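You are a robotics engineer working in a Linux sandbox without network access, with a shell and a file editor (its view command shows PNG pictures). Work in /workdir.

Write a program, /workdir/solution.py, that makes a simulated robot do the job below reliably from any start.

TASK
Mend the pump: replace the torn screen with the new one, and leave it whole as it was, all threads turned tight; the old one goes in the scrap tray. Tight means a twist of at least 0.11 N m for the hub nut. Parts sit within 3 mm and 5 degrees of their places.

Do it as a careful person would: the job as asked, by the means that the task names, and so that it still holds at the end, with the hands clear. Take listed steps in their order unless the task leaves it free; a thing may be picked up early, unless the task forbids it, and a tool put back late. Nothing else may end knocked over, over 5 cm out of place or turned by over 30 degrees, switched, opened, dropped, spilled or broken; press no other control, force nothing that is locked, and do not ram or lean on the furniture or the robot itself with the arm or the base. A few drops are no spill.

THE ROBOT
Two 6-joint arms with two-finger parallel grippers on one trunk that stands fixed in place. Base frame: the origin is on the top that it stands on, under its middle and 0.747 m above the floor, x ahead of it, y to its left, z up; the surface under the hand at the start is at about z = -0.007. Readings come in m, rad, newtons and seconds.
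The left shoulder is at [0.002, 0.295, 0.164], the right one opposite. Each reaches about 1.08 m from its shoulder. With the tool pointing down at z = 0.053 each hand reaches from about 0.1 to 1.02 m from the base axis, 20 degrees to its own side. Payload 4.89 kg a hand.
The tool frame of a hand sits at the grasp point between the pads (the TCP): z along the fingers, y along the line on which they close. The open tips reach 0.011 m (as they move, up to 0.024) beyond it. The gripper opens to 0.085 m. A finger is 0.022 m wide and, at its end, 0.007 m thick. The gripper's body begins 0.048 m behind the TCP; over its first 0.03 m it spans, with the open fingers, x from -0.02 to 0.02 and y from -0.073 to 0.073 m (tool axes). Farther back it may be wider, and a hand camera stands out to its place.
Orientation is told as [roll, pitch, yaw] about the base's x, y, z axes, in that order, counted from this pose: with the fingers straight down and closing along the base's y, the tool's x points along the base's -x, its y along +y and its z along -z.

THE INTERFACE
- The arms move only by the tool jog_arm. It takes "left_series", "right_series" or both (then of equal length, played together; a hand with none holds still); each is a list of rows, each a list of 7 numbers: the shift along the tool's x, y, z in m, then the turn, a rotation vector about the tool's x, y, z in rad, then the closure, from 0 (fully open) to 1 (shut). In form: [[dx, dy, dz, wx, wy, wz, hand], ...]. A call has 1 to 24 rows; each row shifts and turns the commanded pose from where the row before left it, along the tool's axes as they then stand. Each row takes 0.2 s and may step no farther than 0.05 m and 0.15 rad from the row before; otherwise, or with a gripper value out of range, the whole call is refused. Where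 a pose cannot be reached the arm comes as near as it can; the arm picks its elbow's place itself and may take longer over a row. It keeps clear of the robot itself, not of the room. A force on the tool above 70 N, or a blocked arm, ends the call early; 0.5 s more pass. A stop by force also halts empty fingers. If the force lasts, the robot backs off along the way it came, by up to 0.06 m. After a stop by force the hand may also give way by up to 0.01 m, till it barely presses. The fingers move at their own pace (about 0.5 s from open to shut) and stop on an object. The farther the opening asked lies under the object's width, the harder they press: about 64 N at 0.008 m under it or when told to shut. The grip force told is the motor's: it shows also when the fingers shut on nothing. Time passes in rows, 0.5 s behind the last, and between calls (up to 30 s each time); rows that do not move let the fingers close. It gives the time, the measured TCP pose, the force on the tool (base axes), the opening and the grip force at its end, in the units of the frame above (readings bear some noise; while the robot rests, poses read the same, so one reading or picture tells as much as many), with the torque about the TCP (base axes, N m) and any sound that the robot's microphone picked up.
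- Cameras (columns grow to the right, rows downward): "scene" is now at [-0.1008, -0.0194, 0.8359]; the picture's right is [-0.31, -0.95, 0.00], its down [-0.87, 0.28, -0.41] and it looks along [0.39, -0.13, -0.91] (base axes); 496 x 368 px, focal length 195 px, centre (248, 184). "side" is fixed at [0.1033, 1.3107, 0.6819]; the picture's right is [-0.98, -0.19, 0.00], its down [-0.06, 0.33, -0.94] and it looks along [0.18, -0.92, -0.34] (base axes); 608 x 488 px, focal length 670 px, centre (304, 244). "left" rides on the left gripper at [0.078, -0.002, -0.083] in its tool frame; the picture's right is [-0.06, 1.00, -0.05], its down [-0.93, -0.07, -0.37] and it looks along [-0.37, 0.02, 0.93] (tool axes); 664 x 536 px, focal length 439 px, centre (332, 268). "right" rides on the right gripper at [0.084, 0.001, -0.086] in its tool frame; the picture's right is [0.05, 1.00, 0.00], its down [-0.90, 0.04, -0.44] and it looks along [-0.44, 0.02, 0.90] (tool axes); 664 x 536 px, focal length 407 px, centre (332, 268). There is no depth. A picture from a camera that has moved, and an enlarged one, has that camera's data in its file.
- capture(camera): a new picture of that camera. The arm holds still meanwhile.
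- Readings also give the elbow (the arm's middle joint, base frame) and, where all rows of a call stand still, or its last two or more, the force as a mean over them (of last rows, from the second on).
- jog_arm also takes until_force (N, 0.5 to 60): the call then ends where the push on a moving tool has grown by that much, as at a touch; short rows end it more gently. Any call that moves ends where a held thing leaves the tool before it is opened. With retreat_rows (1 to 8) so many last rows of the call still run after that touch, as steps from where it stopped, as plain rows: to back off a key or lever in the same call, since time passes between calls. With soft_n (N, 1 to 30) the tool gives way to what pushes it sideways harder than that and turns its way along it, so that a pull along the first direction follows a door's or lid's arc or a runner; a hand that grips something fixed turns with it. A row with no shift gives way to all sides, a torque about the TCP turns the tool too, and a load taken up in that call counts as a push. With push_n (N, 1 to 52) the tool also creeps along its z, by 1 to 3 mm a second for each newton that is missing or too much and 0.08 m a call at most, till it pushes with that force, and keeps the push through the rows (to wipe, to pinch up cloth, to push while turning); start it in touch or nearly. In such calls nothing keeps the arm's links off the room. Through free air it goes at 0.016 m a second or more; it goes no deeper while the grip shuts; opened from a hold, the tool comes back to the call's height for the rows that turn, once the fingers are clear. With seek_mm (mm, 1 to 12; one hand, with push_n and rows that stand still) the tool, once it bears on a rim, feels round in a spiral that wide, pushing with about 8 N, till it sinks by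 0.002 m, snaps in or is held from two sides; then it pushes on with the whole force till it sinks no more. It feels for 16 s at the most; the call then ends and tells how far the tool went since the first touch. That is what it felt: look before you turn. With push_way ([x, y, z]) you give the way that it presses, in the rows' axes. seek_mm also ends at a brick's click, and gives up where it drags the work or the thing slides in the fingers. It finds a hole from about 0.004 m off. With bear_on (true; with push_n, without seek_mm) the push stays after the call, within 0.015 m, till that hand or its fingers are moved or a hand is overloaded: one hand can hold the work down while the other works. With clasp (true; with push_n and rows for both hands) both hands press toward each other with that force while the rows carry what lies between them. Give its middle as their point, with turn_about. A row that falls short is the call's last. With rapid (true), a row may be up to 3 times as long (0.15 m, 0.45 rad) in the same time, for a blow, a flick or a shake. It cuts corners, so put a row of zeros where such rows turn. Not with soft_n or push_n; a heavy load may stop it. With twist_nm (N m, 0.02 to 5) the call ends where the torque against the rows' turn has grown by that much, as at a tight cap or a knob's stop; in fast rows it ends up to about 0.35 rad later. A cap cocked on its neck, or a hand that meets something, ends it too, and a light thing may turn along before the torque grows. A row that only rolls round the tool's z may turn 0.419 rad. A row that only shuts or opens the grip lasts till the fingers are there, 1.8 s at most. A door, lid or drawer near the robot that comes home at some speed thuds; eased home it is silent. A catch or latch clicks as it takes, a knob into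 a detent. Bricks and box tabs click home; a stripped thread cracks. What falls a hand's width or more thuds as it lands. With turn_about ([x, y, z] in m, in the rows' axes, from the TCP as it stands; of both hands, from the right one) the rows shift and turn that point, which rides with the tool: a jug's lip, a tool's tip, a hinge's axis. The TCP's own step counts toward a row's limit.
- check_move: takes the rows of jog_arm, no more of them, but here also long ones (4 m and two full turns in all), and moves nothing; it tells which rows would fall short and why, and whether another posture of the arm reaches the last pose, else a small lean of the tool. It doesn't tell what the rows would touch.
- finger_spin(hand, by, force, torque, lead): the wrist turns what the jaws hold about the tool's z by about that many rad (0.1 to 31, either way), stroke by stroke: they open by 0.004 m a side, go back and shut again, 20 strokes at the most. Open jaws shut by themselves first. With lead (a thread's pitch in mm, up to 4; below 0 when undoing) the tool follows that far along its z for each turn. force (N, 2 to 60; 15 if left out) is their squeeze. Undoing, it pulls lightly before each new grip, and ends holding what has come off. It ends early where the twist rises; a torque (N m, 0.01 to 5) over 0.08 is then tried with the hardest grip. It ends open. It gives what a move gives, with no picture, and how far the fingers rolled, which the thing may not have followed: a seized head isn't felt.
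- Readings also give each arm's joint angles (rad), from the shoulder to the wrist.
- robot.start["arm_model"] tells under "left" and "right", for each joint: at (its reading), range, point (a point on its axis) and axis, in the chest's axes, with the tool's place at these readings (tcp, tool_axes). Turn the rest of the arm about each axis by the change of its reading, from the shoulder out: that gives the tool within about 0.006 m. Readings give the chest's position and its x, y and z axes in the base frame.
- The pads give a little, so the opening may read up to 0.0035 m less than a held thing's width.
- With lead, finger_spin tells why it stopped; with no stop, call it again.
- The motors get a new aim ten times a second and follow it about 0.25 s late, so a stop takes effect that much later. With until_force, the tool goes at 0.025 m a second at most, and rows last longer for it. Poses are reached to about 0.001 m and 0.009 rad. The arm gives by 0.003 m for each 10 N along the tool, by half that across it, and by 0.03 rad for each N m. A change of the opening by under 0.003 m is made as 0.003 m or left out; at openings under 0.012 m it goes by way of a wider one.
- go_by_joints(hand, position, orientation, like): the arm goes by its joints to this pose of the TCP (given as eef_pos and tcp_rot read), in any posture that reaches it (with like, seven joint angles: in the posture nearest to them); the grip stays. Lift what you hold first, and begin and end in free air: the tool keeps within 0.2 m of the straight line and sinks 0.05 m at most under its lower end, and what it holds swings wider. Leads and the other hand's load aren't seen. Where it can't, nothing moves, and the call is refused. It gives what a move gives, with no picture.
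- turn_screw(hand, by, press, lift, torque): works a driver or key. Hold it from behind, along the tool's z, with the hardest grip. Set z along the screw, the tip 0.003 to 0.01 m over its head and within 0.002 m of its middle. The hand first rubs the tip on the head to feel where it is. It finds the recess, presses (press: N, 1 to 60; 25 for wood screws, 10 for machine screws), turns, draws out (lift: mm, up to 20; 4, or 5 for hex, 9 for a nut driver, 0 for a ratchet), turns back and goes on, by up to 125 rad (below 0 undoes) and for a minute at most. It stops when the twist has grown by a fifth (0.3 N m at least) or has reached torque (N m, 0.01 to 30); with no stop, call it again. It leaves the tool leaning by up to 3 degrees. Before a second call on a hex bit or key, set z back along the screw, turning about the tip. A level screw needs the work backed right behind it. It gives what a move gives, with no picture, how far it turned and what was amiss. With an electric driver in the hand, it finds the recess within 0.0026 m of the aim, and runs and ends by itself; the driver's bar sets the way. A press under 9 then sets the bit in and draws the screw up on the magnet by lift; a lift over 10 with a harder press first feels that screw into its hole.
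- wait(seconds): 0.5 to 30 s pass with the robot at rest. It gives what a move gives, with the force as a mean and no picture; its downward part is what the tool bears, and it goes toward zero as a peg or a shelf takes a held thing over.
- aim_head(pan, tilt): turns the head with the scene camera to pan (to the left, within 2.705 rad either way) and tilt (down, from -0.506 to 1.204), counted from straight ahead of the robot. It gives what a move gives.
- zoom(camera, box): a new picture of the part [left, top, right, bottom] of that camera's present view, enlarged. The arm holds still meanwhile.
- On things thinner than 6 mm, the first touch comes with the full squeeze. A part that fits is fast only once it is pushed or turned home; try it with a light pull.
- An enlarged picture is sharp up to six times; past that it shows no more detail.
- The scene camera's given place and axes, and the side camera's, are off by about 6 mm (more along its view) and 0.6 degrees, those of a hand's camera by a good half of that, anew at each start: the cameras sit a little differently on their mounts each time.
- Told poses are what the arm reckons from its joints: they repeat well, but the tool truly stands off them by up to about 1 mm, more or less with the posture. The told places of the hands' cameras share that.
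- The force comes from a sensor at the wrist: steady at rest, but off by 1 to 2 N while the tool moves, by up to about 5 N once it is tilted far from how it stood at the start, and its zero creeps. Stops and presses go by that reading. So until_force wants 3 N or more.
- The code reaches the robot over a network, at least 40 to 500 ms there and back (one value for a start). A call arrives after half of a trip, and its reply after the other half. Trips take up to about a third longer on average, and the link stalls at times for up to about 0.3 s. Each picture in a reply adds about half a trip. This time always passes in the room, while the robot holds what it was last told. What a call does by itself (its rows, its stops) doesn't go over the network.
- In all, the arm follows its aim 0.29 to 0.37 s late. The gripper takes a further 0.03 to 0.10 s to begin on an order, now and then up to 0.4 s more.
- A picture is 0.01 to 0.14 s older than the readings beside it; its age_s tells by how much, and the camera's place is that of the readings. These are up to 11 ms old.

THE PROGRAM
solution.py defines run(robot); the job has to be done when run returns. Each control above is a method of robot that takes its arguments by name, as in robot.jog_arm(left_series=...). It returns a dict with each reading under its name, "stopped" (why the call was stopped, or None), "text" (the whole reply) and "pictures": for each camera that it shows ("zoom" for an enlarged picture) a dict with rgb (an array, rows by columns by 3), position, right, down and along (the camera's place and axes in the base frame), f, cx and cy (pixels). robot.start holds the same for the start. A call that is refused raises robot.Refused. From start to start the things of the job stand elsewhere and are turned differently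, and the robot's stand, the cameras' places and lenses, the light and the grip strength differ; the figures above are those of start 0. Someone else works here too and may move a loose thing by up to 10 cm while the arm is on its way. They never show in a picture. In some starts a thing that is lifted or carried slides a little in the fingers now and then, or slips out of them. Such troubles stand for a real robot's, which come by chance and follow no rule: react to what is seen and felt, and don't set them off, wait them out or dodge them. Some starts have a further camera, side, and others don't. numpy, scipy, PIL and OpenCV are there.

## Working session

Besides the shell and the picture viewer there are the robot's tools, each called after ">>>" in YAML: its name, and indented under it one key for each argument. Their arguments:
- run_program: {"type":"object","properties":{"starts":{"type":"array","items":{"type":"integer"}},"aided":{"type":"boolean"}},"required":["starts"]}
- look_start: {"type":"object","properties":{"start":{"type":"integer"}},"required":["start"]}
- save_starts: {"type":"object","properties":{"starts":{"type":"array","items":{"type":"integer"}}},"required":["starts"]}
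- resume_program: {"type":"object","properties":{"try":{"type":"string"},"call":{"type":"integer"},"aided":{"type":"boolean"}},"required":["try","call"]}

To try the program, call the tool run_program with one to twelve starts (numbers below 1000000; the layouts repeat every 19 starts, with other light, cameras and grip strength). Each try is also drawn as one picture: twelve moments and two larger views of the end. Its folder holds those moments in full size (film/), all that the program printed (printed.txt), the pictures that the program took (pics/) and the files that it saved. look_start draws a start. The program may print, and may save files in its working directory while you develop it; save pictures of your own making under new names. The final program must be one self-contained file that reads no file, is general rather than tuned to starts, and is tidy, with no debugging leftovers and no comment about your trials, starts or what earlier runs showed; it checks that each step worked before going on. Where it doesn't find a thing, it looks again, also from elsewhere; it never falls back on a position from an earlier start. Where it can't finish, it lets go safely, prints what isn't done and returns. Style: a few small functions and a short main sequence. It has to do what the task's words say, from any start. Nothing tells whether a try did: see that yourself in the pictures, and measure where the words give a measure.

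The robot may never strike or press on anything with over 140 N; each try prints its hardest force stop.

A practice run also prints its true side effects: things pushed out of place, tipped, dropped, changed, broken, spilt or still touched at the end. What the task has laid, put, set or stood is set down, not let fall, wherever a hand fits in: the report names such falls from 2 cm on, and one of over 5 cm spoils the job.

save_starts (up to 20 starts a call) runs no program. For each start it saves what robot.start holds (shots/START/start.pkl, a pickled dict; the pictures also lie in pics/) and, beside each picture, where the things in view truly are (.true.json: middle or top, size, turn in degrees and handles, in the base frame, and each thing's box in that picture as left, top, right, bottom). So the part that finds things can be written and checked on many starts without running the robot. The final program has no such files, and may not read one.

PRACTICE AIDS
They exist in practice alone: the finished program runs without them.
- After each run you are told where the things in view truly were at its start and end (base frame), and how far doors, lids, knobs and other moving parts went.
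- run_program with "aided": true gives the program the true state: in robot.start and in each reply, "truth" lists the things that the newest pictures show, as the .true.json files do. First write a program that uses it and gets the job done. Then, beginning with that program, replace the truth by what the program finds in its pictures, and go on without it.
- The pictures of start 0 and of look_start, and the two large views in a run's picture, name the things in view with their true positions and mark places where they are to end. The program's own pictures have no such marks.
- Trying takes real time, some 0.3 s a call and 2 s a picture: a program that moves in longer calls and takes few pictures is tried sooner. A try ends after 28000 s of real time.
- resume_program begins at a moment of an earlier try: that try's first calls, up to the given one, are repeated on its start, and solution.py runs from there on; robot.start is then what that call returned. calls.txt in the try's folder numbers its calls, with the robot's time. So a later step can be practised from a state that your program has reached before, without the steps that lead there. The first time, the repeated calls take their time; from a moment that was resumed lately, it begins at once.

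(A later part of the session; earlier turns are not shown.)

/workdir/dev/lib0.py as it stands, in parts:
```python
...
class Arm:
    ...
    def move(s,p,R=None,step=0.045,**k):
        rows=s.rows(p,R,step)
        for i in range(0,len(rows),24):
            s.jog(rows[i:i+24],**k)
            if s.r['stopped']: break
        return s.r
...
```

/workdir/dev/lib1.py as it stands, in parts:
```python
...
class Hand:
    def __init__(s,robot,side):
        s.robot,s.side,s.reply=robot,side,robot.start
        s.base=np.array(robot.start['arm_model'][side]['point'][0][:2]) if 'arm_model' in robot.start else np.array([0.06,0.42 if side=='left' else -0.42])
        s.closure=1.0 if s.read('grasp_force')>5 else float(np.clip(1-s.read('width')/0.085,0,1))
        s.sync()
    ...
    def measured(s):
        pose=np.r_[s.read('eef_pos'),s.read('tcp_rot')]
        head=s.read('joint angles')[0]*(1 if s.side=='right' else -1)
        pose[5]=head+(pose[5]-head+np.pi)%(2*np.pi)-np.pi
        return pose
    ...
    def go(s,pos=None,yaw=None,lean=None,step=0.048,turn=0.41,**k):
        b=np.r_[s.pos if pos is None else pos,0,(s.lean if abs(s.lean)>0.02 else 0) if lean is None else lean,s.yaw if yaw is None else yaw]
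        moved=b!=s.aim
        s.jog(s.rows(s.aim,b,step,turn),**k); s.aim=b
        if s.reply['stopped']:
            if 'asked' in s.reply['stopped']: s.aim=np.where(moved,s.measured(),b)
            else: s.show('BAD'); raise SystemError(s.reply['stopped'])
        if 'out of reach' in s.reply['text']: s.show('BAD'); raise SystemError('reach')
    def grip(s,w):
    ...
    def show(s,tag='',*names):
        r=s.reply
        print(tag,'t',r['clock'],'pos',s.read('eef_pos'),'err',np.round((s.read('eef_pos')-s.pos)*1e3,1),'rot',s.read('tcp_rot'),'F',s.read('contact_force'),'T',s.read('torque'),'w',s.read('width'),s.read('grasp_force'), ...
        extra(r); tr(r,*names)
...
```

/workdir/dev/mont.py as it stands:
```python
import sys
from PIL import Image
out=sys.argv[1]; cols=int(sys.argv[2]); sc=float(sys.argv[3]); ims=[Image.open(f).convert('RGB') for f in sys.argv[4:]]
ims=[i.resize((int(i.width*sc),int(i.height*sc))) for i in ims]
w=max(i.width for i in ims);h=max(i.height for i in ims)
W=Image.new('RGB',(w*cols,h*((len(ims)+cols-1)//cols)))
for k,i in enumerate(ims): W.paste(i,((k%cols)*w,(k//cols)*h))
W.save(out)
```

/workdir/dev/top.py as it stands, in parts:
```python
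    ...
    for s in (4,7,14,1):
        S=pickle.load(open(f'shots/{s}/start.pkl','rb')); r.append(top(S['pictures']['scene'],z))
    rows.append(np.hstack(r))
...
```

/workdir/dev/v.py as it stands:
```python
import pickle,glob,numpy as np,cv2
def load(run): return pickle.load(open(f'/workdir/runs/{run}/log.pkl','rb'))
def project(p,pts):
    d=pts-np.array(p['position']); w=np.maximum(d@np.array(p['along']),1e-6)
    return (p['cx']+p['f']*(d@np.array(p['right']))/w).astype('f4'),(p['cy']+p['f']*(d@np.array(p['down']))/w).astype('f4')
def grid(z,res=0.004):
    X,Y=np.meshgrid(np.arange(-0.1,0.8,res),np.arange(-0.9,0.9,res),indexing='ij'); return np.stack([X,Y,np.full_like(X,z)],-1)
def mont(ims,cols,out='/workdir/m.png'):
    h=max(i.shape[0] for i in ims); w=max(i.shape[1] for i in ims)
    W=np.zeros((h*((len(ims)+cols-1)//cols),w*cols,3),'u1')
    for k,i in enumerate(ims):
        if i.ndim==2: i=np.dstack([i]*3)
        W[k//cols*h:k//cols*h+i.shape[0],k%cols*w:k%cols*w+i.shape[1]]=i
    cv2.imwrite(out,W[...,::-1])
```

View /workdir/m.png

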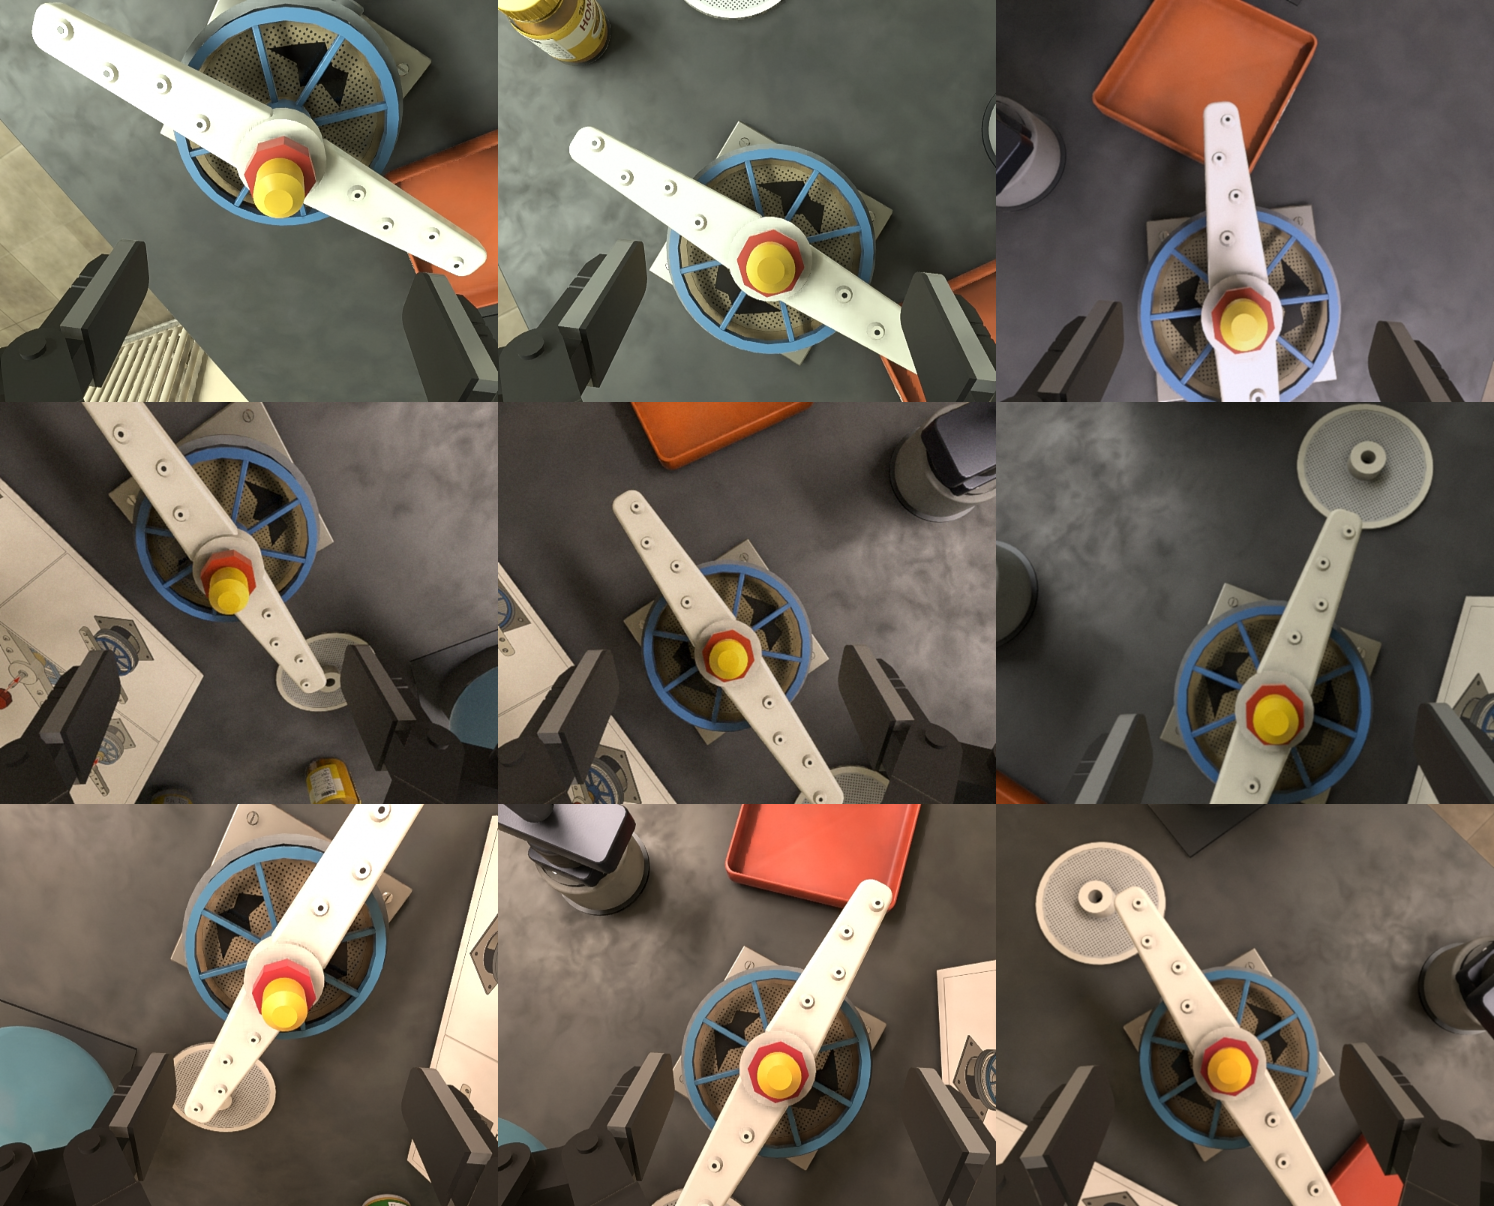

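View /workdir/m2.png

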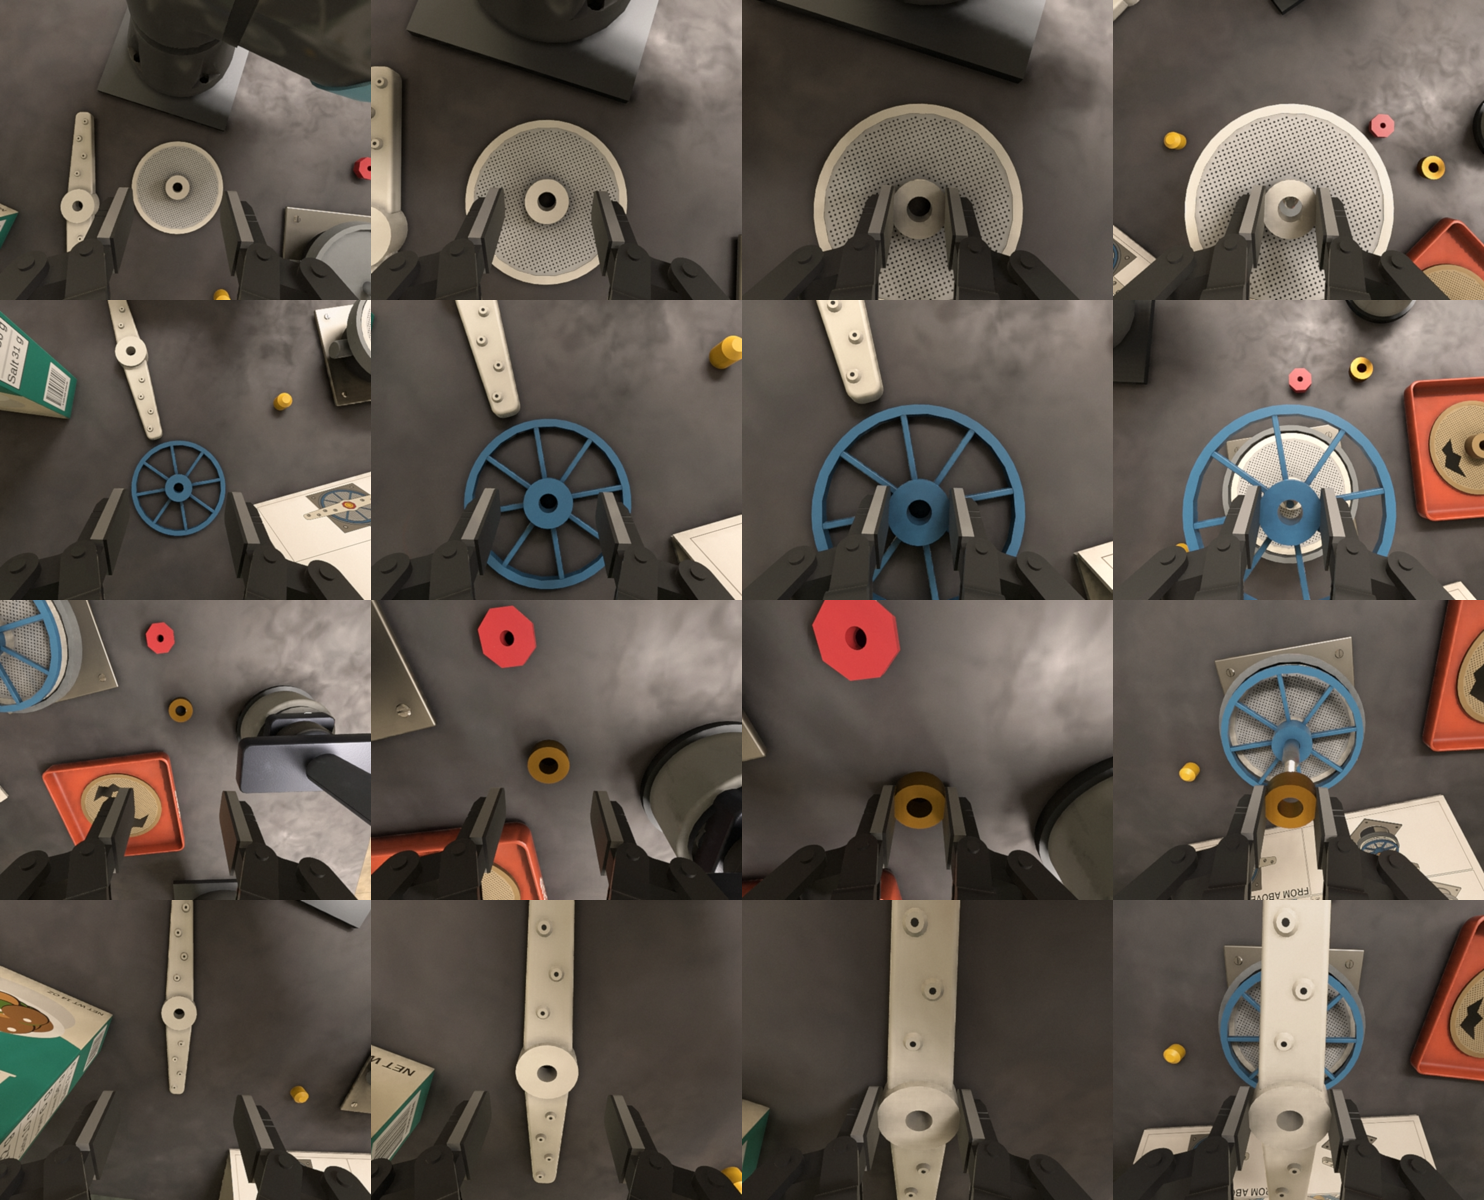

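```bash
cd /workdir && python - <<'EOF'
import sys,json; sys.path.insert(0,'dev')
from v import *
np.set_printoptions(precision=1,suppress=True)
def cap(p,c,z):
    a=np.arange(-0.03,0.03,0.0003); X,Y=np.meshgrid(c[0]+a,c[1]+a,indexing='ij'); G=np.stack([X,Y,np.full_like(X,z)],-1)
    im=cv2.remap(p['rgb'],*project(p,G),1); h,s,v=cv2.split(cv2.cvtColor(im,cv2.COLOR_RGB2HSV))
    m=(h>=12)&(h<=38)&(s>100)&(v>50)
    return G[m].mean(0)[:2]
for s in (1,2,4,5,7,8,9,10,11,12):
    log,T=load(f'016_start{s}'); t=T['spindle cap']; c=np.array(t['centre'][:2]); z=t['foot_top_z'][1]-0.01
    L=[l for l in log if l['tag']!='survey']; out=[]
    for k in (0,4):
        e=[cap(l['pic'],c,z)-c for l in L[k:k+4]]
        out.append((e[0]+e[2])/2*1e3)
        print(s,L[k]['side'],'spin',out[-1],'mid',e[1]*1e3,'top',e[3]*1e3,end=' | ')
    print('diff',out[0]-out[1])
np.set_printoptions(precision=4,suppress=True,linewidth=200)
for s in range(19):
    T={}
    for s2 in (s,s+19,s+38):
        for f in glob.glob(f'shots/{s2}/pics/*.true.json'):
            for t in json.load(open(f))['things']: T[t['name']]=t
    tb=T['pump housing']['foot_top_z'][0]; sc=(T['spindle cap']['foot_top_z'][1]-tb)/0.165
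    print(s,round(sc,3),np.array([(T[n]['foot_top_z'][k]-tb)/sc for n in ('torn screen','filter guard','spray arm','hub nut','spindle cap') for k in (0,1)]),np.array([T[n]['size'][0]/sc for n in ('torn screen','filter guard','spray arm','hub nut','spindle cap')]),(T['hub nut']['yaw']-T['spray arm']['yaw'])%360,T['scrap tray']['size'])
EOF
python dev/mont.py m2.png 3 0.7 $(ls runs/012_start0/pics/*right.png | head -5) $(ls runs/007_start4/pics/*left.png | tail -1); ls runs/012_start0/pics/ runs/011_start0/pics/ runs/008_start0/pics | grep png | tr '\n' ' '
```

```text
1 right spin [-1.4  0.7] mid [-0.3  1.4] top [0.4 4. ] | 1 left spin [0.3 0.2] mid [-0.4  5.9] top [2.2 2.8] | diff [-1.7  0.5]
2 right spin [0.1 0.8] mid [ 4.1 -1.1] top [4.  5.5] | 2 left spin [ 0.7 -1.7] mid [-0.3  1.2] top [ 4.  -0.6] | diff [-0.6  2.5]
4 right spin [1.2 0. ] mid [-2.  3.] top [-1.8  4.9] | 4 left spin [ 1.1 -0.8] mid [-3.9  2.6] top [-7.4 -3.1] | diff [0.1 0.8]
5 right spin [ 1.  -1.6] mid [-3.9 -5.1] top [-4.6  1.8] | 5 left spin [ 0.3 -0.7] mid [-2.3  0.6] top [-3.6 -2.5] | diff [ 0.8 -0.9]
7 right spin [0.3 0.4] mid [ 3.1 -1.7] top [3.5 3.5] | 7 left spin [ 0.7 -1.1] mid [3.  3.7] top [ 1.2 -3.1] | diff [-0.5  1.5]
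8 right spin [ 0.8 -0.7] mid [ 2.  -1.6] top [2.3 2.9] | 8 left spin [ 0.6 -0.5] mid [-3.6 -0. ] top [ 1.2 -4.4] | diff [ 0.2 -0.3]
9 left spin [ 0.5 -1.6] mid [-1.   7.2] top [-0.7 -0.1] | 9 right spin [ 1. -1.] mid [-3.4 -2.3] top [-2.4  2. ] | diff [-0.5 -0.7]
10 right spin [0.2 0.7] mid [ 0.6 -6.5] top [ 2.1 -0. ] | 10 left spin [1.  0.2] mid [-0.8  5.1] top [0.6 1.2] | diff [-0.8  0.5]
11 right spin [0.6 0.5] mid [ 1.7 -4.1] top [4.7 4.1] | 11 left spin [ 1.  -0.7] mid [-1.8  7.5] top [-1.3  2. ] | diff [-0.3  1.1]
12 right spin [ 0.8 -0.8] mid [-3.4  1.8] top [-3.4  5.2] | 12 left spin [-0.8  0.2] mid [-4.6  4.7] top [-6.6  4.3] | diff [ 1.6 -1.1]
0 1.0 [0.058 0.075 0.075 0.094 0.108 0.127 0.127 0.142 0.145 0.165] [0.127 0.131 0.256 0.032 0.021] 0.0 [0.174, 0.174]
1 1.115 [0.0592 0.0762 0.0762 0.0951 0.1085 0.1273 0.13   0.1435 0.1453 0.165 ] [0.1273 0.1309 0.2556 0.0323 0.0206] 70.0 [0.174, 0.174]
2 1.03 [0.0582 0.0757 0.0757 0.0941 0.1077 0.1262 0.1271 0.1417 0.1446 0.165 ] [0.1262 0.1301 0.2553 0.032  0.0204] 0.0 [0.174, 0.174]
3 0.976 [0.0584 0.0758 0.0758 0.0953 0.1086 0.1271 0.1281 0.1425 0.1455 0.165 ] [0.1271 0.1312 0.2562 0.0318 0.0205] 0.0 [0.174, 0.174]
4 1.115 [0.0583 0.0753 0.0753 0.0951 0.1076 0.1264 0.1291 0.1435 0.1453 0.165 ] [0.1273 0.1309 0.2556 0.0323 0.0206] 304.0 [0.174, 0.174]
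5 1.006 [0.0586 0.0755 0.0755 0.0944 0.1083 0.1272 0.1282 0.1421 0.1451 0.165 ] [0.1272 0.1302 0.2555 0.0318 0.0209] 91.0 [0.174, 0.174]
000_left.png 000_right.png 000_scene.png 000_side.png 026_zoom.png 034_right.png 037_right.png 111_zoom.png 118_right.png 121_right.png 126_zoom.png 133_right.png 136_right.png 141_zoom.png 147_right.png 151_right.png 155_zoom.png 162_right.png 165_right.png 166_zoom.png 168_right.png 175_right.png 189_right.png 169_right.png 173_right.png 177_right.png 184_right.png 186_right.png 190_right.png 194_right.png 201_right.png 203_right.png 206_right.png 211_right.png 217_right.png 220_right.png 223_right.png 227_right.png 234_right.png 236_right.png 239_right.png 244_right.png 250_right.png 252_right.png 256_right.png Traceback (most recent call last):
  File "<stdin>", line 23, in <module>
KeyError: 'spindle cap'
```

```bash
cd /workdir && P=runs/008_start0/pics; python dev/mont.py m2.png 3 0.72 $P/034_right.png $P/118_right.png $P/126_zoom.png $P/141_zoom.png $P/155_zoom.png $P/166_zoom.png runs/012_start0/pics/169_right.png runs/012_start0/pics/177_right.png runs/011_start0/pics/175_right.png
```

```text
Traceback (most recent call last):
  File "/workdir/dev/mont.py", line 3, in <module>
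    out=sys.argv[1]; cols=int(sys.argv[2]); sc=float(sys.argv[3]); ims=[Image.open(f).convert('RGB') for f in sys.argv[4:]]
                                                                        ~~~~~~~~~~^^^
FileNotFoundError: [Errno 2] No such file or directory: 'runs/011_start0/pics/175_right.png'
```

View /workdir/m2.png

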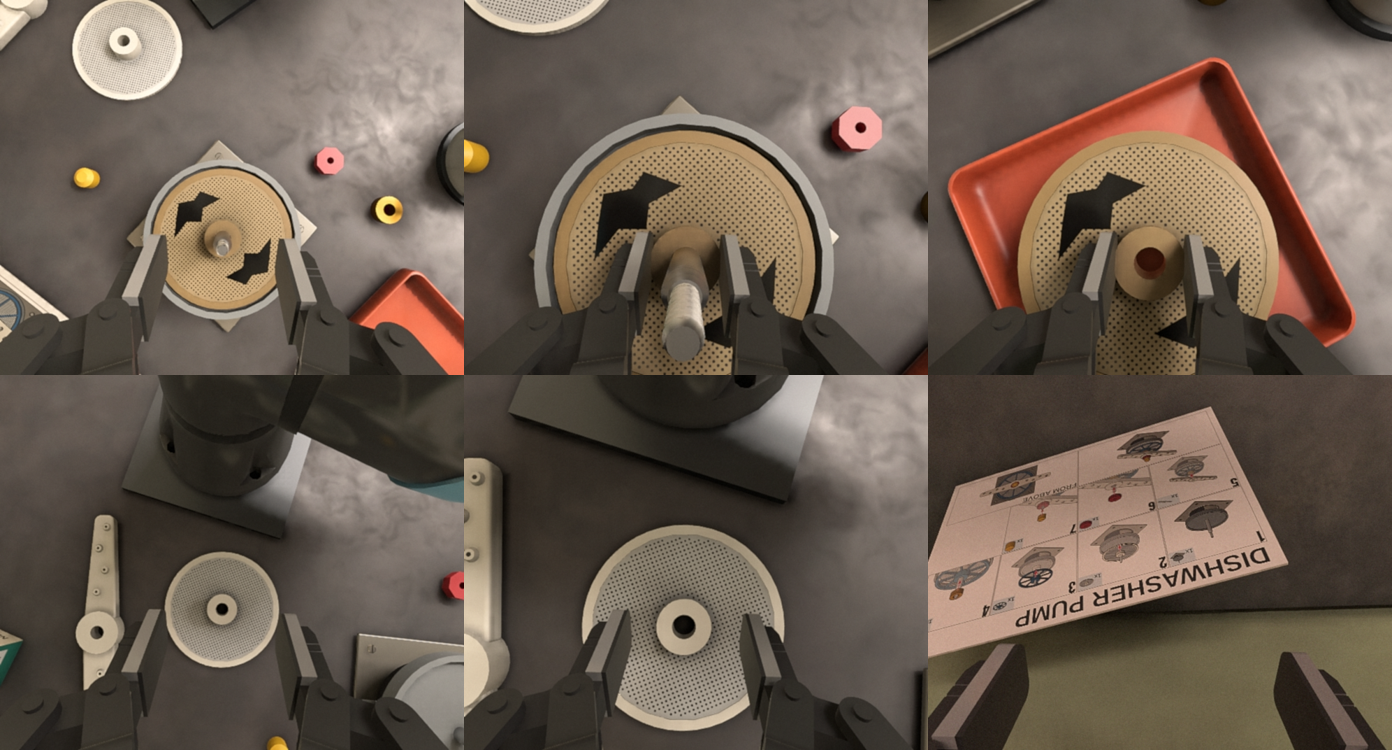

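```bash
cd /workdir && cat > dev/map0.py <<'EOF'
import sys; sys.path.insert(0,'dev')
from v import *
from scipy import ndimage
from scipy.spatial.transform import Rotation
def bare(l):
    pic=l['pic']; R=Rotation.from_euler('xyz',l['pose'][3:]).as_matrix()@np.diag([-1.,1,-1])
    v,u=np.indices(pic['rgb'].shape[:2]); rays=(np.stack([u-pic['cx'],v-pic['cy'],np.full(u.shape,pic['f'])],-1)@np.array([pic['right'],pic['down'],pic['along']]))@R
    clear=rays[...,0]>-0.6*rays[...,2]
    tone=np.log(cv2.GaussianBlur(pic['rgb'],(0,0),2).astype('f4')+20)
    edge=np.hypot(*np.gradient(tone,axis=(0,1))).max(-1)
    tone-=np.median(tone[clear&(tone.mean(-1)<np.percentile(tone.mean(-1)[clear],70))],0)
    m=(edge<0.03)&(np.ptp(tone,axis=-1)<0.17)&(abs(tone.mean(-1)-0.15)<0.75)
    return ndimage.minimum_filter(m,13)&clear,clear
ims=[];ims2=[]
for s in range(1,13):
    log,T=load(f'016_start{s}')
    G=grid(-0.004); acc=[]; free=0
    for k,l in enumerate(log):
        if l['tag']!='survey': continue
        p=l['pic']; u,v=project(p,G); b,clear=bare(l)
        im=cv2.remap(p['rgb'],u,v,1).astype(float)
        im[cv2.remap(clear.astype('u1'),u,v,0)==0]=np.nan; acc.append(im)
        free=free|cv2.remap(b.astype('u1'),u,v,0)
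        if k==3: 
            o=p['rgb'].copy(); o[b,2]=200; ims2.append(o[::2,::2])
    import warnings; warnings.simplefilter('ignore')
    im=np.nan_to_num(np.nanmedian(acc,0)).astype('u1'); im[free>0,2]=200
    ims.append(im)
mont(ims,3); mont(ims2,4,'/workdir/m2.png')
EOF
python dev/map0.py
```

```text
(no output)
```

View /workdir/m.png

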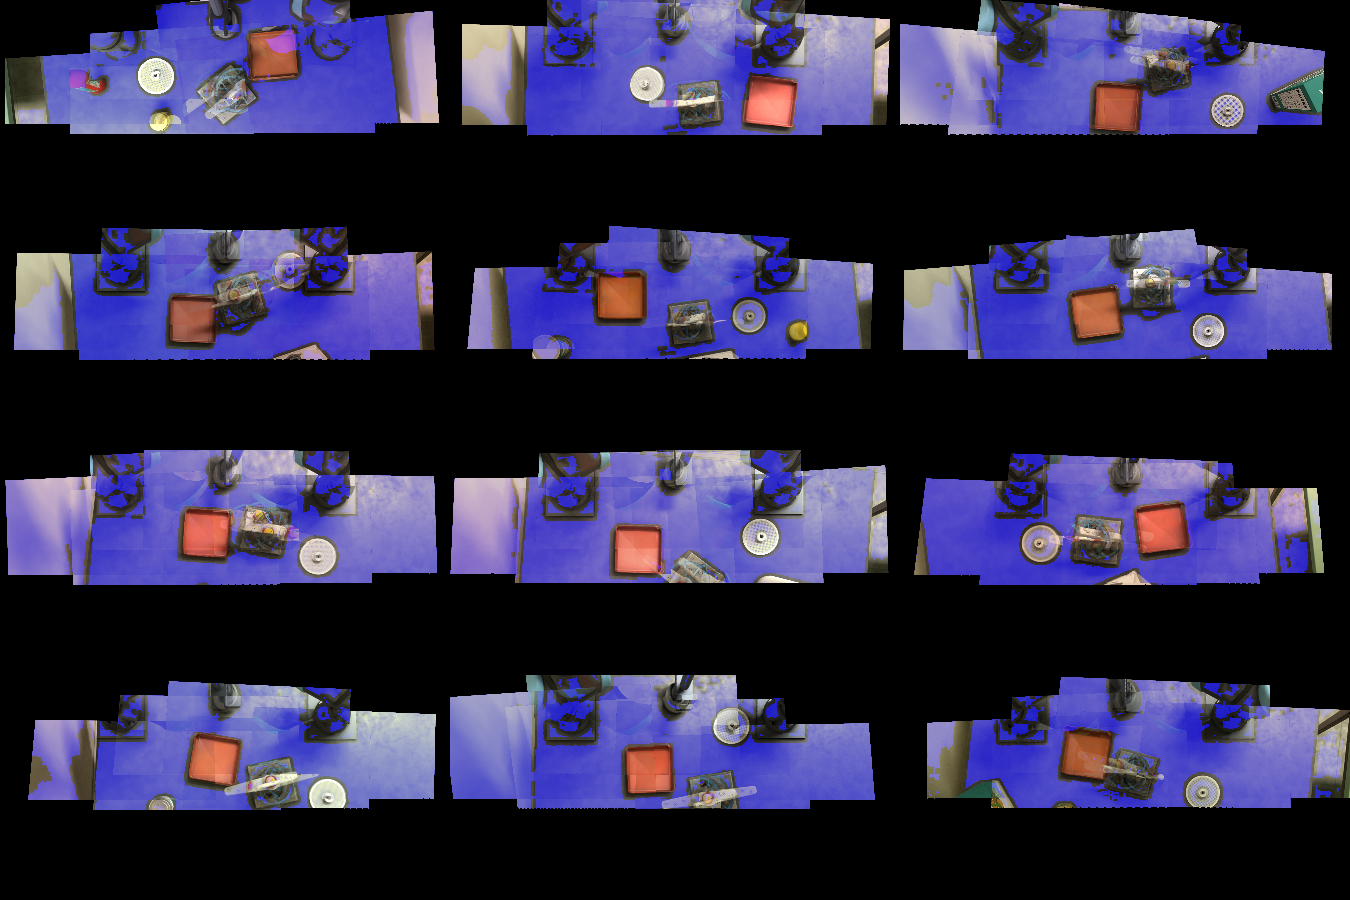

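```bash
cd /workdir && cat > dev/main.py <<'EOF'
"""Mend the pump: strip it, scrap the torn screen, fit the new one and build the pump up again.

Places on the bench are complex numbers x + iy. The hands are steered by their fingertips.
"""
from dataclasses import dataclass

import cv2
import numpy as np
from scipy import ndimage, signal
from scipy.spatial.transform import Rotation

TIP = 0.0238        # reach of the nearly shut fingertips beyond the TCP
LEAN = 0.55         # a hand that leans this much lets the spindle pass beside its palm
TRAVEL = 0.31       # fingertip height for crossing the bench
PUMP_TOP = 0.165    # nominal height of the whole pump
SPINDLE_TOP = 0.154
TRAY_SIDE, TRAY_FLOOR = 0.185, 0.004
TIGHT = 0.2         # N m, with a margin over the 0.11 asked for
CELL = 0.01
GRID = np.arange(-0.1, 0.9, CELL)[:, None] + 1j * np.arange(-0.9, 0.9, CELL)


class Trouble(Exception):
    """A step did not work."""


@dataclass
class Part:
    name: str
    colour: str
    folds: int          # rotational symmetry where the part's turn matters, else 0
    seat: float         # height of its foot in the built pump
    width: float        # of the hub that is gripped
    grip: float         # fingertip height over its foot
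    reach: float        # its greatest radius
    circles: np.ndarray  # radius and height of its round edges; the colour lies inside the first
    xy: complex = 0
    z: float = 0
    turn: float = 0     # a yaw at which the hand grips it squarely
    home: float = 0     # its turn in the pump as found
    hand: object = None


def pump_parts(scale):
    """The parts at the given multiple of their nominal size."""
    screen = (0.058, 0.031, 0.007, 0.0635), [(0.0635, 0.005), (0.016, 0.017), (0.0073, 0.017)]
    table = [
        ('cap', 'yellow', 0, (0.145, 0.0206, 0.002, 0.011),
         [(0.0103, 0.013), (0.0103, 0), (0.0055, 0.02)]),
        ('nut', 'red', 8, (0.1275, 0.0297, 0.0035, 0.016),
         [(0.0153, 0.0145), (0.0153, 0), (0.004, 0.0145)]),
        ('spray arm', 'white', 2, (0.108, 0.043, 0.003, 0.128),
         [(0.022, 0.019), (0.022, 0), (0.0073, 0.019)]),
        ('ring', 'yellow', 0, (0.0947, 0.029, 0.0025, 0.015),
         [(0.015, 0.0132), (0.015, 0), (0.0073, 0.0132)]),
        ('guard', 'blue', 8, (0.0755, 0.034, 0.008, 0.0655),
         [(0.0655, 0.006), (0.0178, 0.019), (0.06, 0.006)]),
        ('torn screen', 'any', 0, *screen),
        ('new screen', 'white', 0, *screen),
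        ('housing', 'any', 0, (0, 0.03, 0, 0.0715), [(0.0715, 0.07), (0.0665, 0.07)])]
    return {name: Part(name, colour, folds, *np.multiply(sizes, scale), np.multiply(circles, scale))
            for name, colour, folds, sizes, circles in table}


def wrap(angle, period=2 * np.pi):
    return (angle + period / 2) % period - period / 2


# ---------------------------------------------------------------- pictures

def project(pic, xy, z):
    """Columns and rows at which a picture shows these places."""
    rays = np.stack([xy.real, xy.imag, np.full(xy.shape, z)], -1) - pic['position']
    depth = np.maximum(rays @ pic['along'], 1e-3) / pic['f']
    return ((pic['cx'] + rays @ pic['right'] / depth).astype('f4'),
            (pic['cy'] + rays @ pic['down'] / depth).astype('f4'))


def from_above(pic, xy, z):
    """The picture redrawn on a level grid of places."""
    return cv2.remap(pic['rgb'], *project(pic, xy, z), cv2.INTER_LINEAR)


def square(cells):
    ticks = np.arange(-cells, cells + 1)
    return ticks[:, None] + 1j * ticks


def coloured(rgb, colour):
    hue, sat, val = cv2.split(cv2.cvtColor(cv2.blur(rgb, (3, 3)), cv2.COLOR_RGB2HSV))
    return {'yellow': (hue >= 10) & (hue <= 40) & (sat > 95),
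            'red': ((hue <= 13) | (hue >= 165)) & (sat > 70),
            'orange': ((hue <= 15) | (hue >= 170)) & (sat > 110),
            'blue': (hue >= 85) & (hue <= 125) & (sat > 45),
            'white': (sat < 110) & (val > 90),
            'any': val > 0}[colour] & (val > 30)


def circle_votes(view, radius):
    """For each cell away from the border, the share of a circle round it that lies on an edge."""
    blur = max(1.0, 0.012 * radius)
    tone = cv2.GaussianBlur(np.log(view.astype('f4') + 30), (0, 0), blur)
    along, across = np.gradient(tone, axis=(0, 1))
    edges = ((along + 1j * across) ** 2).sum(-1)
    edges /= abs(edges) + (0.05 / blur) ** 2
    round_ = square(int(radius) + 5)
    weight = np.exp(-((abs(round_) - radius) / blur) ** 2)
    kernel = weight * np.exp(-2j * np.angle(round_)) / weight.sum()
    return signal.fftconvolve(edges, kernel, 'valid').real


def match(pic, part, near, z, span):
    """Score (0 to 1) and place of what looks most like the part standing at height z."""
    cell = (pic['position'][2] - z) / pic['f']
    cells = int(span / cell)
    radii = part.circles[:, 0] / cell
    views = [from_above(pic, near + cell * square(cells + int(radius) + 5), z + height)
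             for radius, height in zip(radii, part.circles[:, 1])]
    votes = np.mean([circle_votes(*pair) for pair in zip(views, radii)], 0)
    band = abs(abs(square(int(radii[0]) + 5)) - radii[0] + 0.003 / cell) < 0.7
    share = signal.fftconvolve(coloured(views[0], part.colour), band / band.sum(), 'valid')
    votes *= np.clip(2 * share, 0, 1)
    places = near + cell * square(cells)
    weight = np.maximum(votes - 0.85 * votes.max(), 0) + 1e-12
    weight[abs(places - places.flat[votes.argmax()]) > 5 * cell] = 0
    return votes.max(), np.average(places, weights=weight)


def grip_turn(pic, part):
    """A hand yaw that lies along the spray arm, or square to the flats of a hub."""
    outer = min(1.3 * part.reach, 0.05)
    round_ = square(100) * outer / 100
    view = from_above(pic, part.xy + round_, part.z + 0.75 * part.circles[0, 1])
    zone = (abs(round_) < outer) & (abs(round_) > outer / 2)
    shape = coloured(view, part.colour)
    if part.folds == 2:
        shape = view.min(-1) > 0.75 * np.percentile(view.min(-1)[zone], 88)
    corner = np.angle(np.exp(1j * part.folds * np.angle(round_[zone & shape])).sum()) / part.folds
    return corner + (np.pi / 8 if part.folds == 8 else 0)


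def match_tray(pic, z):
    """Error in size and place of what looks most like the scrap tray."""
    places = 0.3 + 0.002 * square(350)
    shape = coloured(from_above(pic, places, z + 0.02), 'orange').astype('u1')
    found = [(1.0, 0j)]
    for outline in cv2.findContours(shape, cv2.RETR_EXTERNAL, cv2.CHAIN_APPROX_SIMPLE)[0]:
        (column, row), sides, _ = cv2.minAreaRect(outline)
        sides = 0.002 * np.array([*sides, cv2.contourArea(cv2.convexHull(outline)) ** 0.5])
        found.append((abs(sides - TRAY_SIDE).max(), places[0, 0] + 0.002 * (row + 1j * column)))
    return min(found, key=lambda tray: tray[0])


def bare_bench(pic):
    """Cells of GRID that a picture shows as empty bench: the wide, smooth area of dull grey."""
    rows, columns = np.indices(pic['rgb'].shape[:2])
    rays = np.stack([columns - pic['cx'], rows - pic['cy'], 0 * rows + pic['f']], -1)
    rays = rays @ [pic['right'], pic['down'], pic['along']] @ pic['tool']
    past_fingers = rays[..., 0] > -0.6 * rays[..., 2]
    pixels = project(pic, GRID, 0)
    seen = cv2.remap(past_fingers.astype('u1'), *pixels, cv2.INTER_NEAREST) > 0
    middle = seen & (abs(GRID.real - 0.3) < 0.15) & (abs(GRID.imag) < 0.45)
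    tone = np.log(cv2.GaussianBlur(pic['rgb'], (0, 0), 2).astype('f4') + 20)
    tones = cv2.remap(tone, *pixels, cv2.INTER_NEAREST)[middle]
    tone -= np.median(tones[tones[:, 0] <= np.percentile(tones[:, 0], 75)], 0)
    smooth = np.hypot(*np.gradient(tone, axis=(0, 1))).max(-1) < 0.03
    grey = (np.ptp(tone, axis=-1) < 0.2) & (abs(tone.mean(-1) - 0.1) < 0.8)
    areas, _ = ndimage.label(ndimage.minimum_filter(smooth & grey, 9) & past_fingers)
    areas = cv2.remap(areas.astype('f4'), *pixels, cv2.INTER_NEAREST).astype(int)
    sizes = np.bincount(areas[middle], minlength=areas.max() + 1)
    return (areas > 0) & (sizes[areas] > 100)


# ---------------------------------------------------------------- one arm

def tool_axes(pose):
    return Rotation.from_euler('xyz', pose[3:]).as_matrix() @ np.diag([-1.0, 1, -1])


def tip_to_tcp(pose):
    lean, yaw = pose[4:]
    rise = 0.0115 * np.sin(lean)
    return np.array([rise * np.cos(yaw), rise * np.sin(yaw), TIP * np.cos(lean) + rise])


class Hand:
    """An arm with its camera. A pose is the lowest fingertip's x, y, z, then roll, lean and yaw."""

    def __init__(self, robot, side):
        self.robot, self.side, self.reply = robot, side, robot.start
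        self.base = complex(*robot.start['arm_model'][side]['point'][0][:2])
        self.sign = np.sign(self.base.imag)
        self.closure, self.heard, self.resting = 0.0, '', False
        self.camera_error = np.zeros(3)
        self.aim = self.pose()

    def read(self, name):
        return np.array(self.reply[f'{self.side}_{name}'])

    def pose(self):
        pose = np.r_[self.read('eef_pos'), self.read('tcp_rot')]
        heading = -self.sign * self.read('joint angles')[0]
        pose[5] = heading + wrap(pose[5] - heading)
        pose[:3] -= tip_to_tcp(pose)
        return pose

    def heading(self, wrist):
        """Direction of the arm's plane with the wrist over this place."""
        reach = np.maximum(abs(wrist - self.base), 0.134)
        return np.angle(wrist - self.base) + self.sign * np.arcsin(0.133 / reach)

    def jog(self, rows, **limits):
        """Play rows of shifts and turns. True if one of the given limits ended them."""
        for first in range(0, len(rows), 24):
            series = [[*map(float, row), self.closure] for row in rows[first:first + 24]]
            self.reply = self.robot.jog_arm(**{f'{self.side}_series': series}, **limits)
            text, stop = self.reply['text'], self.reply['stopped']
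            self.heard += ''.join(line for line in text.splitlines() if line.startswith('heard'))
            if stop and limits and ('asked' in stop or 'seek_mm' in limits) and 'held thing' not in stop:
                return True
            if stop or 'out of reach' in text:
                self.aim = self.pose()
                raise Trouble(stop or f'the {self.side} hand cannot reach its goal')
        return False

    def rows_to(self, goal, step, turn):
        """Rows that lead to a pose, on an arc round the arm's base."""
        change = goal - self.aim
        start, end = (complex(*pose[:2]) - self.base for pose in (self.aim, goal))
        sweep = np.log(end) - np.log(start)
        length = np.hypot(abs(sweep) * max(abs(start), abs(end)), change[2])
        if change[:5].any() or goal[4]:
            turn = min(turn, 0.14)
        count = int(max(length / step, np.linalg.norm(change[3:]) / turn)) + 1
        frames = []
        for share in np.linspace(0, 1, count + 1):
            pose, xy = self.aim + share * change, start * np.exp(share * sweep)
            frames.append((tip_to_tcp(pose) + [xy.real, xy.imag, pose[2]], tool_axes(pose)))
        return [np.r_[axes.T @ (there - here), Rotation.from_matrix(axes.T @ next_axes).as_rotvec()].round(9)
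                for (here, axes), (there, next_axes) in zip(frames, frames[1:])]

    def go(self, xy=None, z=None, yaw=None, lean=None, step=0.044, turn=0.41, **limits):
        """Move to a pose; what is left out stays. True if one of the given limits ended the move."""
        wanted = ([None, None] if xy is None else [xy.real, xy.imag]) + [z, 0, lean, yaw]
        goal = np.array([old if new is None else new for old, new in zip(self.aim, wanted)])
        self.resting = False
        stopped = self.jog(self.rows_to(goal, step, turn), **limits)
        self.aim = np.where(goal != self.aim, self.pose(), goal) if stopped else goal
        return stopped

    def feel(self, z, force=6):
        """Move gently up or down to z. True if something was in the way."""
        return self.go(z=z, step=0.005, until_force=force)

    def settle(self, xy, z, yaw, lean):
        """Go to a nearby pose in free air, and take up what the arm is short of it."""
        self.go(xy, z, yaw, lean)
        error = self.pose() - self.aim
        if abs(error[:3]).max() > 0.0006 or abs(error[3:]).max() > 0.009:
            self.aim = self.pose()
            self.go(xy, z, yaw, lean)

    def travel(self, xy, z, yaw, lean):
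        """Go to a pose; if it is not close by, then over the top of all that stands on the bench."""
        if abs(xy - complex(*self.aim[:2])) > 0.03 or abs(self.aim[4:] - [lean, yaw]).max() > 0.45:
            if self.aim[2] < TRAVEL:
                self.go(z=TRAVEL)
            self.go(xy, max(z, TRAVEL), yaw, lean)
        if z < TRAVEL or abs(z - self.aim[2]) + abs(lean - self.aim[4]) > 0:
            self.settle(xy, z, yaw, lean)

    def grip(self, opening):
        """Open or shut the jaws, and tell the width that they came to."""
        closure = float(np.clip(1 - opening / 0.085, 0, 1))
        if closure != self.closure:
            self.closure = closure
            self.jog([np.zeros(6)])
        return self.read('width')

    def holds(self):
        return self.closure == 1 and self.read('width') > 0.004

    def look(self):
        pic = dict(self.robot.capture(camera=self.side)['pictures'][self.side])
        pic['tool'] = tool_axes(self.pose())
        pic['position'] = pic['position'] + pic['tool'] @ self.camera_error
        return pic


# ---------------------------------------------------------------- the bench

class Bench:
    """What is known of the work place, and the steps of the job."""

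    def __init__(self, robot):
        self.hands = [Hand(robot, 'left'), Hand(robot, 'right')]
        self.z, self.scale, self.pump, self.tray = 0.0, 1.0, None, None
        self.parts, self.stack, self.pictures, self.free = {}, [], [], None

    def rest(self, hand):
        """Put a hand up high, its shoulder turned away from a pump that stands close."""
        if not hand.resting:
            close = self.pump is not None and abs(self.pump - hand.base) < 0.3
            hand.travel(0.44 + 1j * hand.sign * (0.17 if close else 0.27), 0.5, 0, 0.1)
            hand.resting = True

    def make_way_for(self, hand):
        self.rest(self.hands[self.hands[0] is hand])

    def survey(self, shift=0.0):
        """Take pictures of the whole bench from above."""
        self.pictures = []
        for hand in sorted(self.hands, key=lambda hand: hand.aim[2]):
            self.rest(hand)
        for hand in self.hands:
            for x, y, lean in ((0.44, 0.27, 0.1), (0.4, 0.28, 0.5), (0.38, 0.08, 0.5), (0.33, 0.1, 0)):
                hand.go(x + shift + 1j * hand.sign * y, 0.5, 0, lean)
                self.pictures.append(hand.look())
            self.rest(hand)

    def best_match(self, pictures, part, near, z, span):
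        return max((match(pic, part, near, z, span) for pic in pictures), key=lambda found: found[0])

    def find_work(self):
        """Find the pump by its guard, the tray and the empty parts of the bench."""
        for shift in (0, -0.07, -0.12):
            self.survey(shift)
            score = 0
            for scale in np.arange(0.9, 1.22, 0.035):
                guard = pump_parts(scale)['guard']
                found = self.best_match(self.pictures, guard, 0.35, guard.seat, 0.3)
                if found[0] > score:
                    (score, pump), self.scale = found, scale
            error, self.tray = min((match_tray(pic, 0) for pic in self.pictures), key=lambda tray: tray[0])
            if score > 0.2 and error < 0.03:
                self.pump = pump
                self.hands.sort(key=lambda hand: abs(pump - hand.base))
                self.free = np.any([bare_bench(pic) for pic in self.pictures], 0)
                return
        raise Trouble('the pump or the tray is not to be seen')

    def calibrate(self, hand):
        """Find the pump's axis and the error in the camera's told place from three views of the cap."""
        self.make_way_for(hand)
        cap, bearing = pump_parts(self.scale)['cap'], np.angle(self.pump - hand.base)
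        over = self.z + PUMP_TOP * self.scale + 0.04
        hand.grip(0.07)
        hand.travel(self.pump, over, bearing - 1.4, 0)
        rows, seen = [], []
        for swing, aside in ((-1.4, 0.01j), (0, -0.05j), (1.4, 0.01j)):
            hand.go(self.pump - hand.sign * aside * np.exp(1j * (bearing + swing)), over, bearing + swing)
            pic = hand.look()
            score, xy = match(pic, cap, self.pump, self.z + cap.seat, 0.04)
            if score < 0.2:
                raise Trouble('the cap is not to be seen')
            ray = [xy.real, xy.imag, self.z + cap.seat + 0.01] - pic['position']
            rows.append(np.c_[np.eye(2), -np.c_[np.eye(2), -ray[:2] / ray[2]] @ pic['tool']])
            seen += [xy.real, xy.imag]
        solution, misfit = np.linalg.lstsq(np.vstack(rows), seen, rcond=None)[:2]
        self.pump = complex(*solution[:2])
        hand.camera_error += solution[2:]

    def touch(self, hand, xy, z, yaw):
        """Feel for the height of a surface that lies at about z."""
        hand.travel(xy, z + 0.03, yaw, 0)
        hand.grip(0)
        if not hand.go(z=z - 0.03, step=0.003, until_force=4):
            raise Trouble('nothing was felt where a surface should be')
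        height = hand.aim[2]
        hand.go(z=height + 0.03)
        return height

    def measure(self):
        """Feel how high the bench and the pump are, true both cameras and note how the parts sit."""
        near, far = self.hands
        self.parts = pump_parts(self.scale)
        self.search(self.parts['new screen'])
        self.calibrate(near)
        top = self.touch(near, self.pump, PUMP_TOP * self.scale, near.aim[5])
        xy, yaw = self.spare_place(near, self.parts['cap'], 0)
        self.z = self.touch(near, xy, 0, yaw)
        self.scale = (top - self.z) / PUMP_TOP
        for hand in (far, near):
            hand.camera_error[:] = 0
            self.calibrate(hand)
        self.parts = pump_parts(self.scale)
        self.stack = [part for name, part in reversed(self.parts.items()) if name != 'new screen']
        for part in self.stack:
            part.xy, part.z, part.hand = self.pump, self.z + part.seat, near
        new, arm = self.parts['new screen'], self.parts['spray arm']
        self.search(new)
        for part, place in ((new, new.xy), (self.parts['torn screen'], self.tray)):
            part.hand = max(self.hands, key=lambda hand: hand.sign * (place - self.pump).imag)
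        near.go(self.pump, top + 0.04, self.open_side(), LEAN)
        arm.home = arm.turn = grip_turn(near.look(), arm)

    def open_side(self):
        """The direction from the pump in which a leaning hand is clear of both arms."""
        return -1.13 * self.hands[0].sign

    def search(self, part):
        """Find a part that lies on the bench in the pictures of the last survey."""
        score, xy = self.best_match(self.pictures, part, 0.3, self.z, 0.65)
        if score < 0.25:
            raise Trouble(f'the {part.name} is not to be seen')
        part.xy, part.z = xy, self.z

    # ------------------------------------------------------------ room to work in

    def crowding(self, blocked, discs):
        """How much the given discs (place, radius) lack of a safe gap to the blocked cells."""
        gaps = ndimage.distance_transform_edt(~blocked) * CELL
        total = 0
        for xy, radius in discs:
            cell = (xy - GRID[0, 0]) / CELL
            gap = ndimage.map_coordinates(gaps, [cell.real, cell.imag], order=1) - radius
            total = total + np.exp(-gap / 0.015)
        return total

    def arm_crowding(self, hand, xy, yaw, lean):
        """How near the hand and the wrist come to tall things and to the limits of their reach."""
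        tall = ndimage.binary_opening(~self.free, np.ones((3, 3)))
        low = [(self.tray, 0.15), (self.parts['new screen'].xy, 0.1)]
        for place, radius in low + [(each.base, 0.16) for each in self.hands]:
            tall &= abs(GRID - place) > radius
        tall |= (abs(GRID) < 0.11) | (abs(GRID - self.pump) < 0.12)
        way = np.exp(1j * yaw)
        wrist, camera = xy + 0.27 * np.sin(lean) * way, xy + 0.135 * np.sin(lean - 0.63) * way
        ahead = np.exp(1j * hand.heading(wrist))
        discs = [(xy, 0.06), (camera, 0.03), (wrist, 0.05), (wrist - 0.1 * ahead, 0.05),
                 (wrist + (0.133j * hand.sign - 0.1) * ahead, 0.05)]
        reach = abs(wrist - hand.base)
        return (self.crowding(tall, discs) + np.exp((0.29 - reach) / 0.008) + np.exp((reach - 0.7) / 0.05)
                + 0.1 * abs(yaw - np.angle(xy - hand.base)))

    def spare_place(self, hand, part, most_heading=1.2):
        """The roomiest empty place and hand yaw for laying a part on the bench."""
        taken = ~self.free | (abs(GRID - hand.base) < 0.15) | (abs(GRID - self.tray) < 0.1)
        for other in self.parts.values():
            if other is not part:
                along = (GRID - other.xy) * np.exp(-1j * other.turn)
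                taken |= (abs(along) < other.reach + 0.005) & (abs(along.imag) < other.circles[0, 0] + 0.005)
        xy = GRID[~taken & (GRID.real > 0.1)][:, None] + np.zeros(9)
        yaw = np.angle(xy - hand.base) + np.linspace(-1.4, 1.4, 9)
        radius = part.circles[0, 0]
        body = [(xy + share * (part.reach - radius) * np.exp(1j * yaw), radius) for share in np.linspace(-1, 1, 7)]
        cost = (self.crowding(taken, body) / 3 + self.crowding(taken, [(xy, part.width / 2 + 0.025)])
                + self.arm_crowding(hand, xy, yaw, LEAN if radius > 0.05 else 0) + 0.3 * abs(xy - self.pump)
                + 100 * (hand.sign * hand.heading(xy) > most_heading))
        if cost.min() > 30:
            raise Trouble(f'there is no room on the bench for the {part.name}')
        return xy.flat[cost.argmin()], yaw.flat[cost.argmin()]

    def stance(self, hand, part, xy):
        """The yaw and lean with which to grip a part at a place."""
        yaw = np.angle(xy - hand.base)
        lean = LEAN if part.circles[0, 0] > 0.05 else 0
        if abs(xy - self.pump) > 0.03:
            lean = LEAN if abs(xy - hand.base) < 0.275 else lean
            yaws = yaw + np.linspace(-1.4, 1.4, 15)
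            yaw = yaws[self.arm_crowding(hand, xy + 0 * yaws, yaws, lean).argmin()]
        elif lean:
            yaw = self.open_side()
        if part.folds:
            yaw += wrap(part.turn - yaw, 2 * np.pi / part.folds)
        return yaw, lean

    # ------------------------------------------------------------ taking and placing

    def over_spindle(self):
        return self.z + PUMP_TOP * self.scale + 0.025

    def sight(self, hand, part):
        """Bring the open hand over a part and measure where it is; look farther if it has moved."""
        self.make_way_for(hand)
        mounted = any(part is each for each in self.stack)
        for attempt in range(5):
            xy = self.pump if mounted else part.xy
            hand.travel(xy, self.over_spindle() if mounted else part.z + 0.065, *self.stance(hand, part, xy))
            hand.grip(part.width + 0.03)
            pic = hand.look()
            score, found = match(pic, part, xy, part.z, 0.025)
            if score < 0.3:
                hand.travel(xy + 0.05 * np.exp(1j * hand.aim[5]), TRAVEL + 0.02 * attempt, hand.aim[5], 0.45)
                score, found = match(hand.look(), part, xy, part.z, 0.17)
                pic = None
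            if score < 0.25:
                self.survey(-0.03 * attempt)
                score, found = self.best_match(self.pictures, part, 0.3, part.z, 0.65)
            if score < 0.25:
                continue
            part.xy = found
            if mounted:
                self.pump = found
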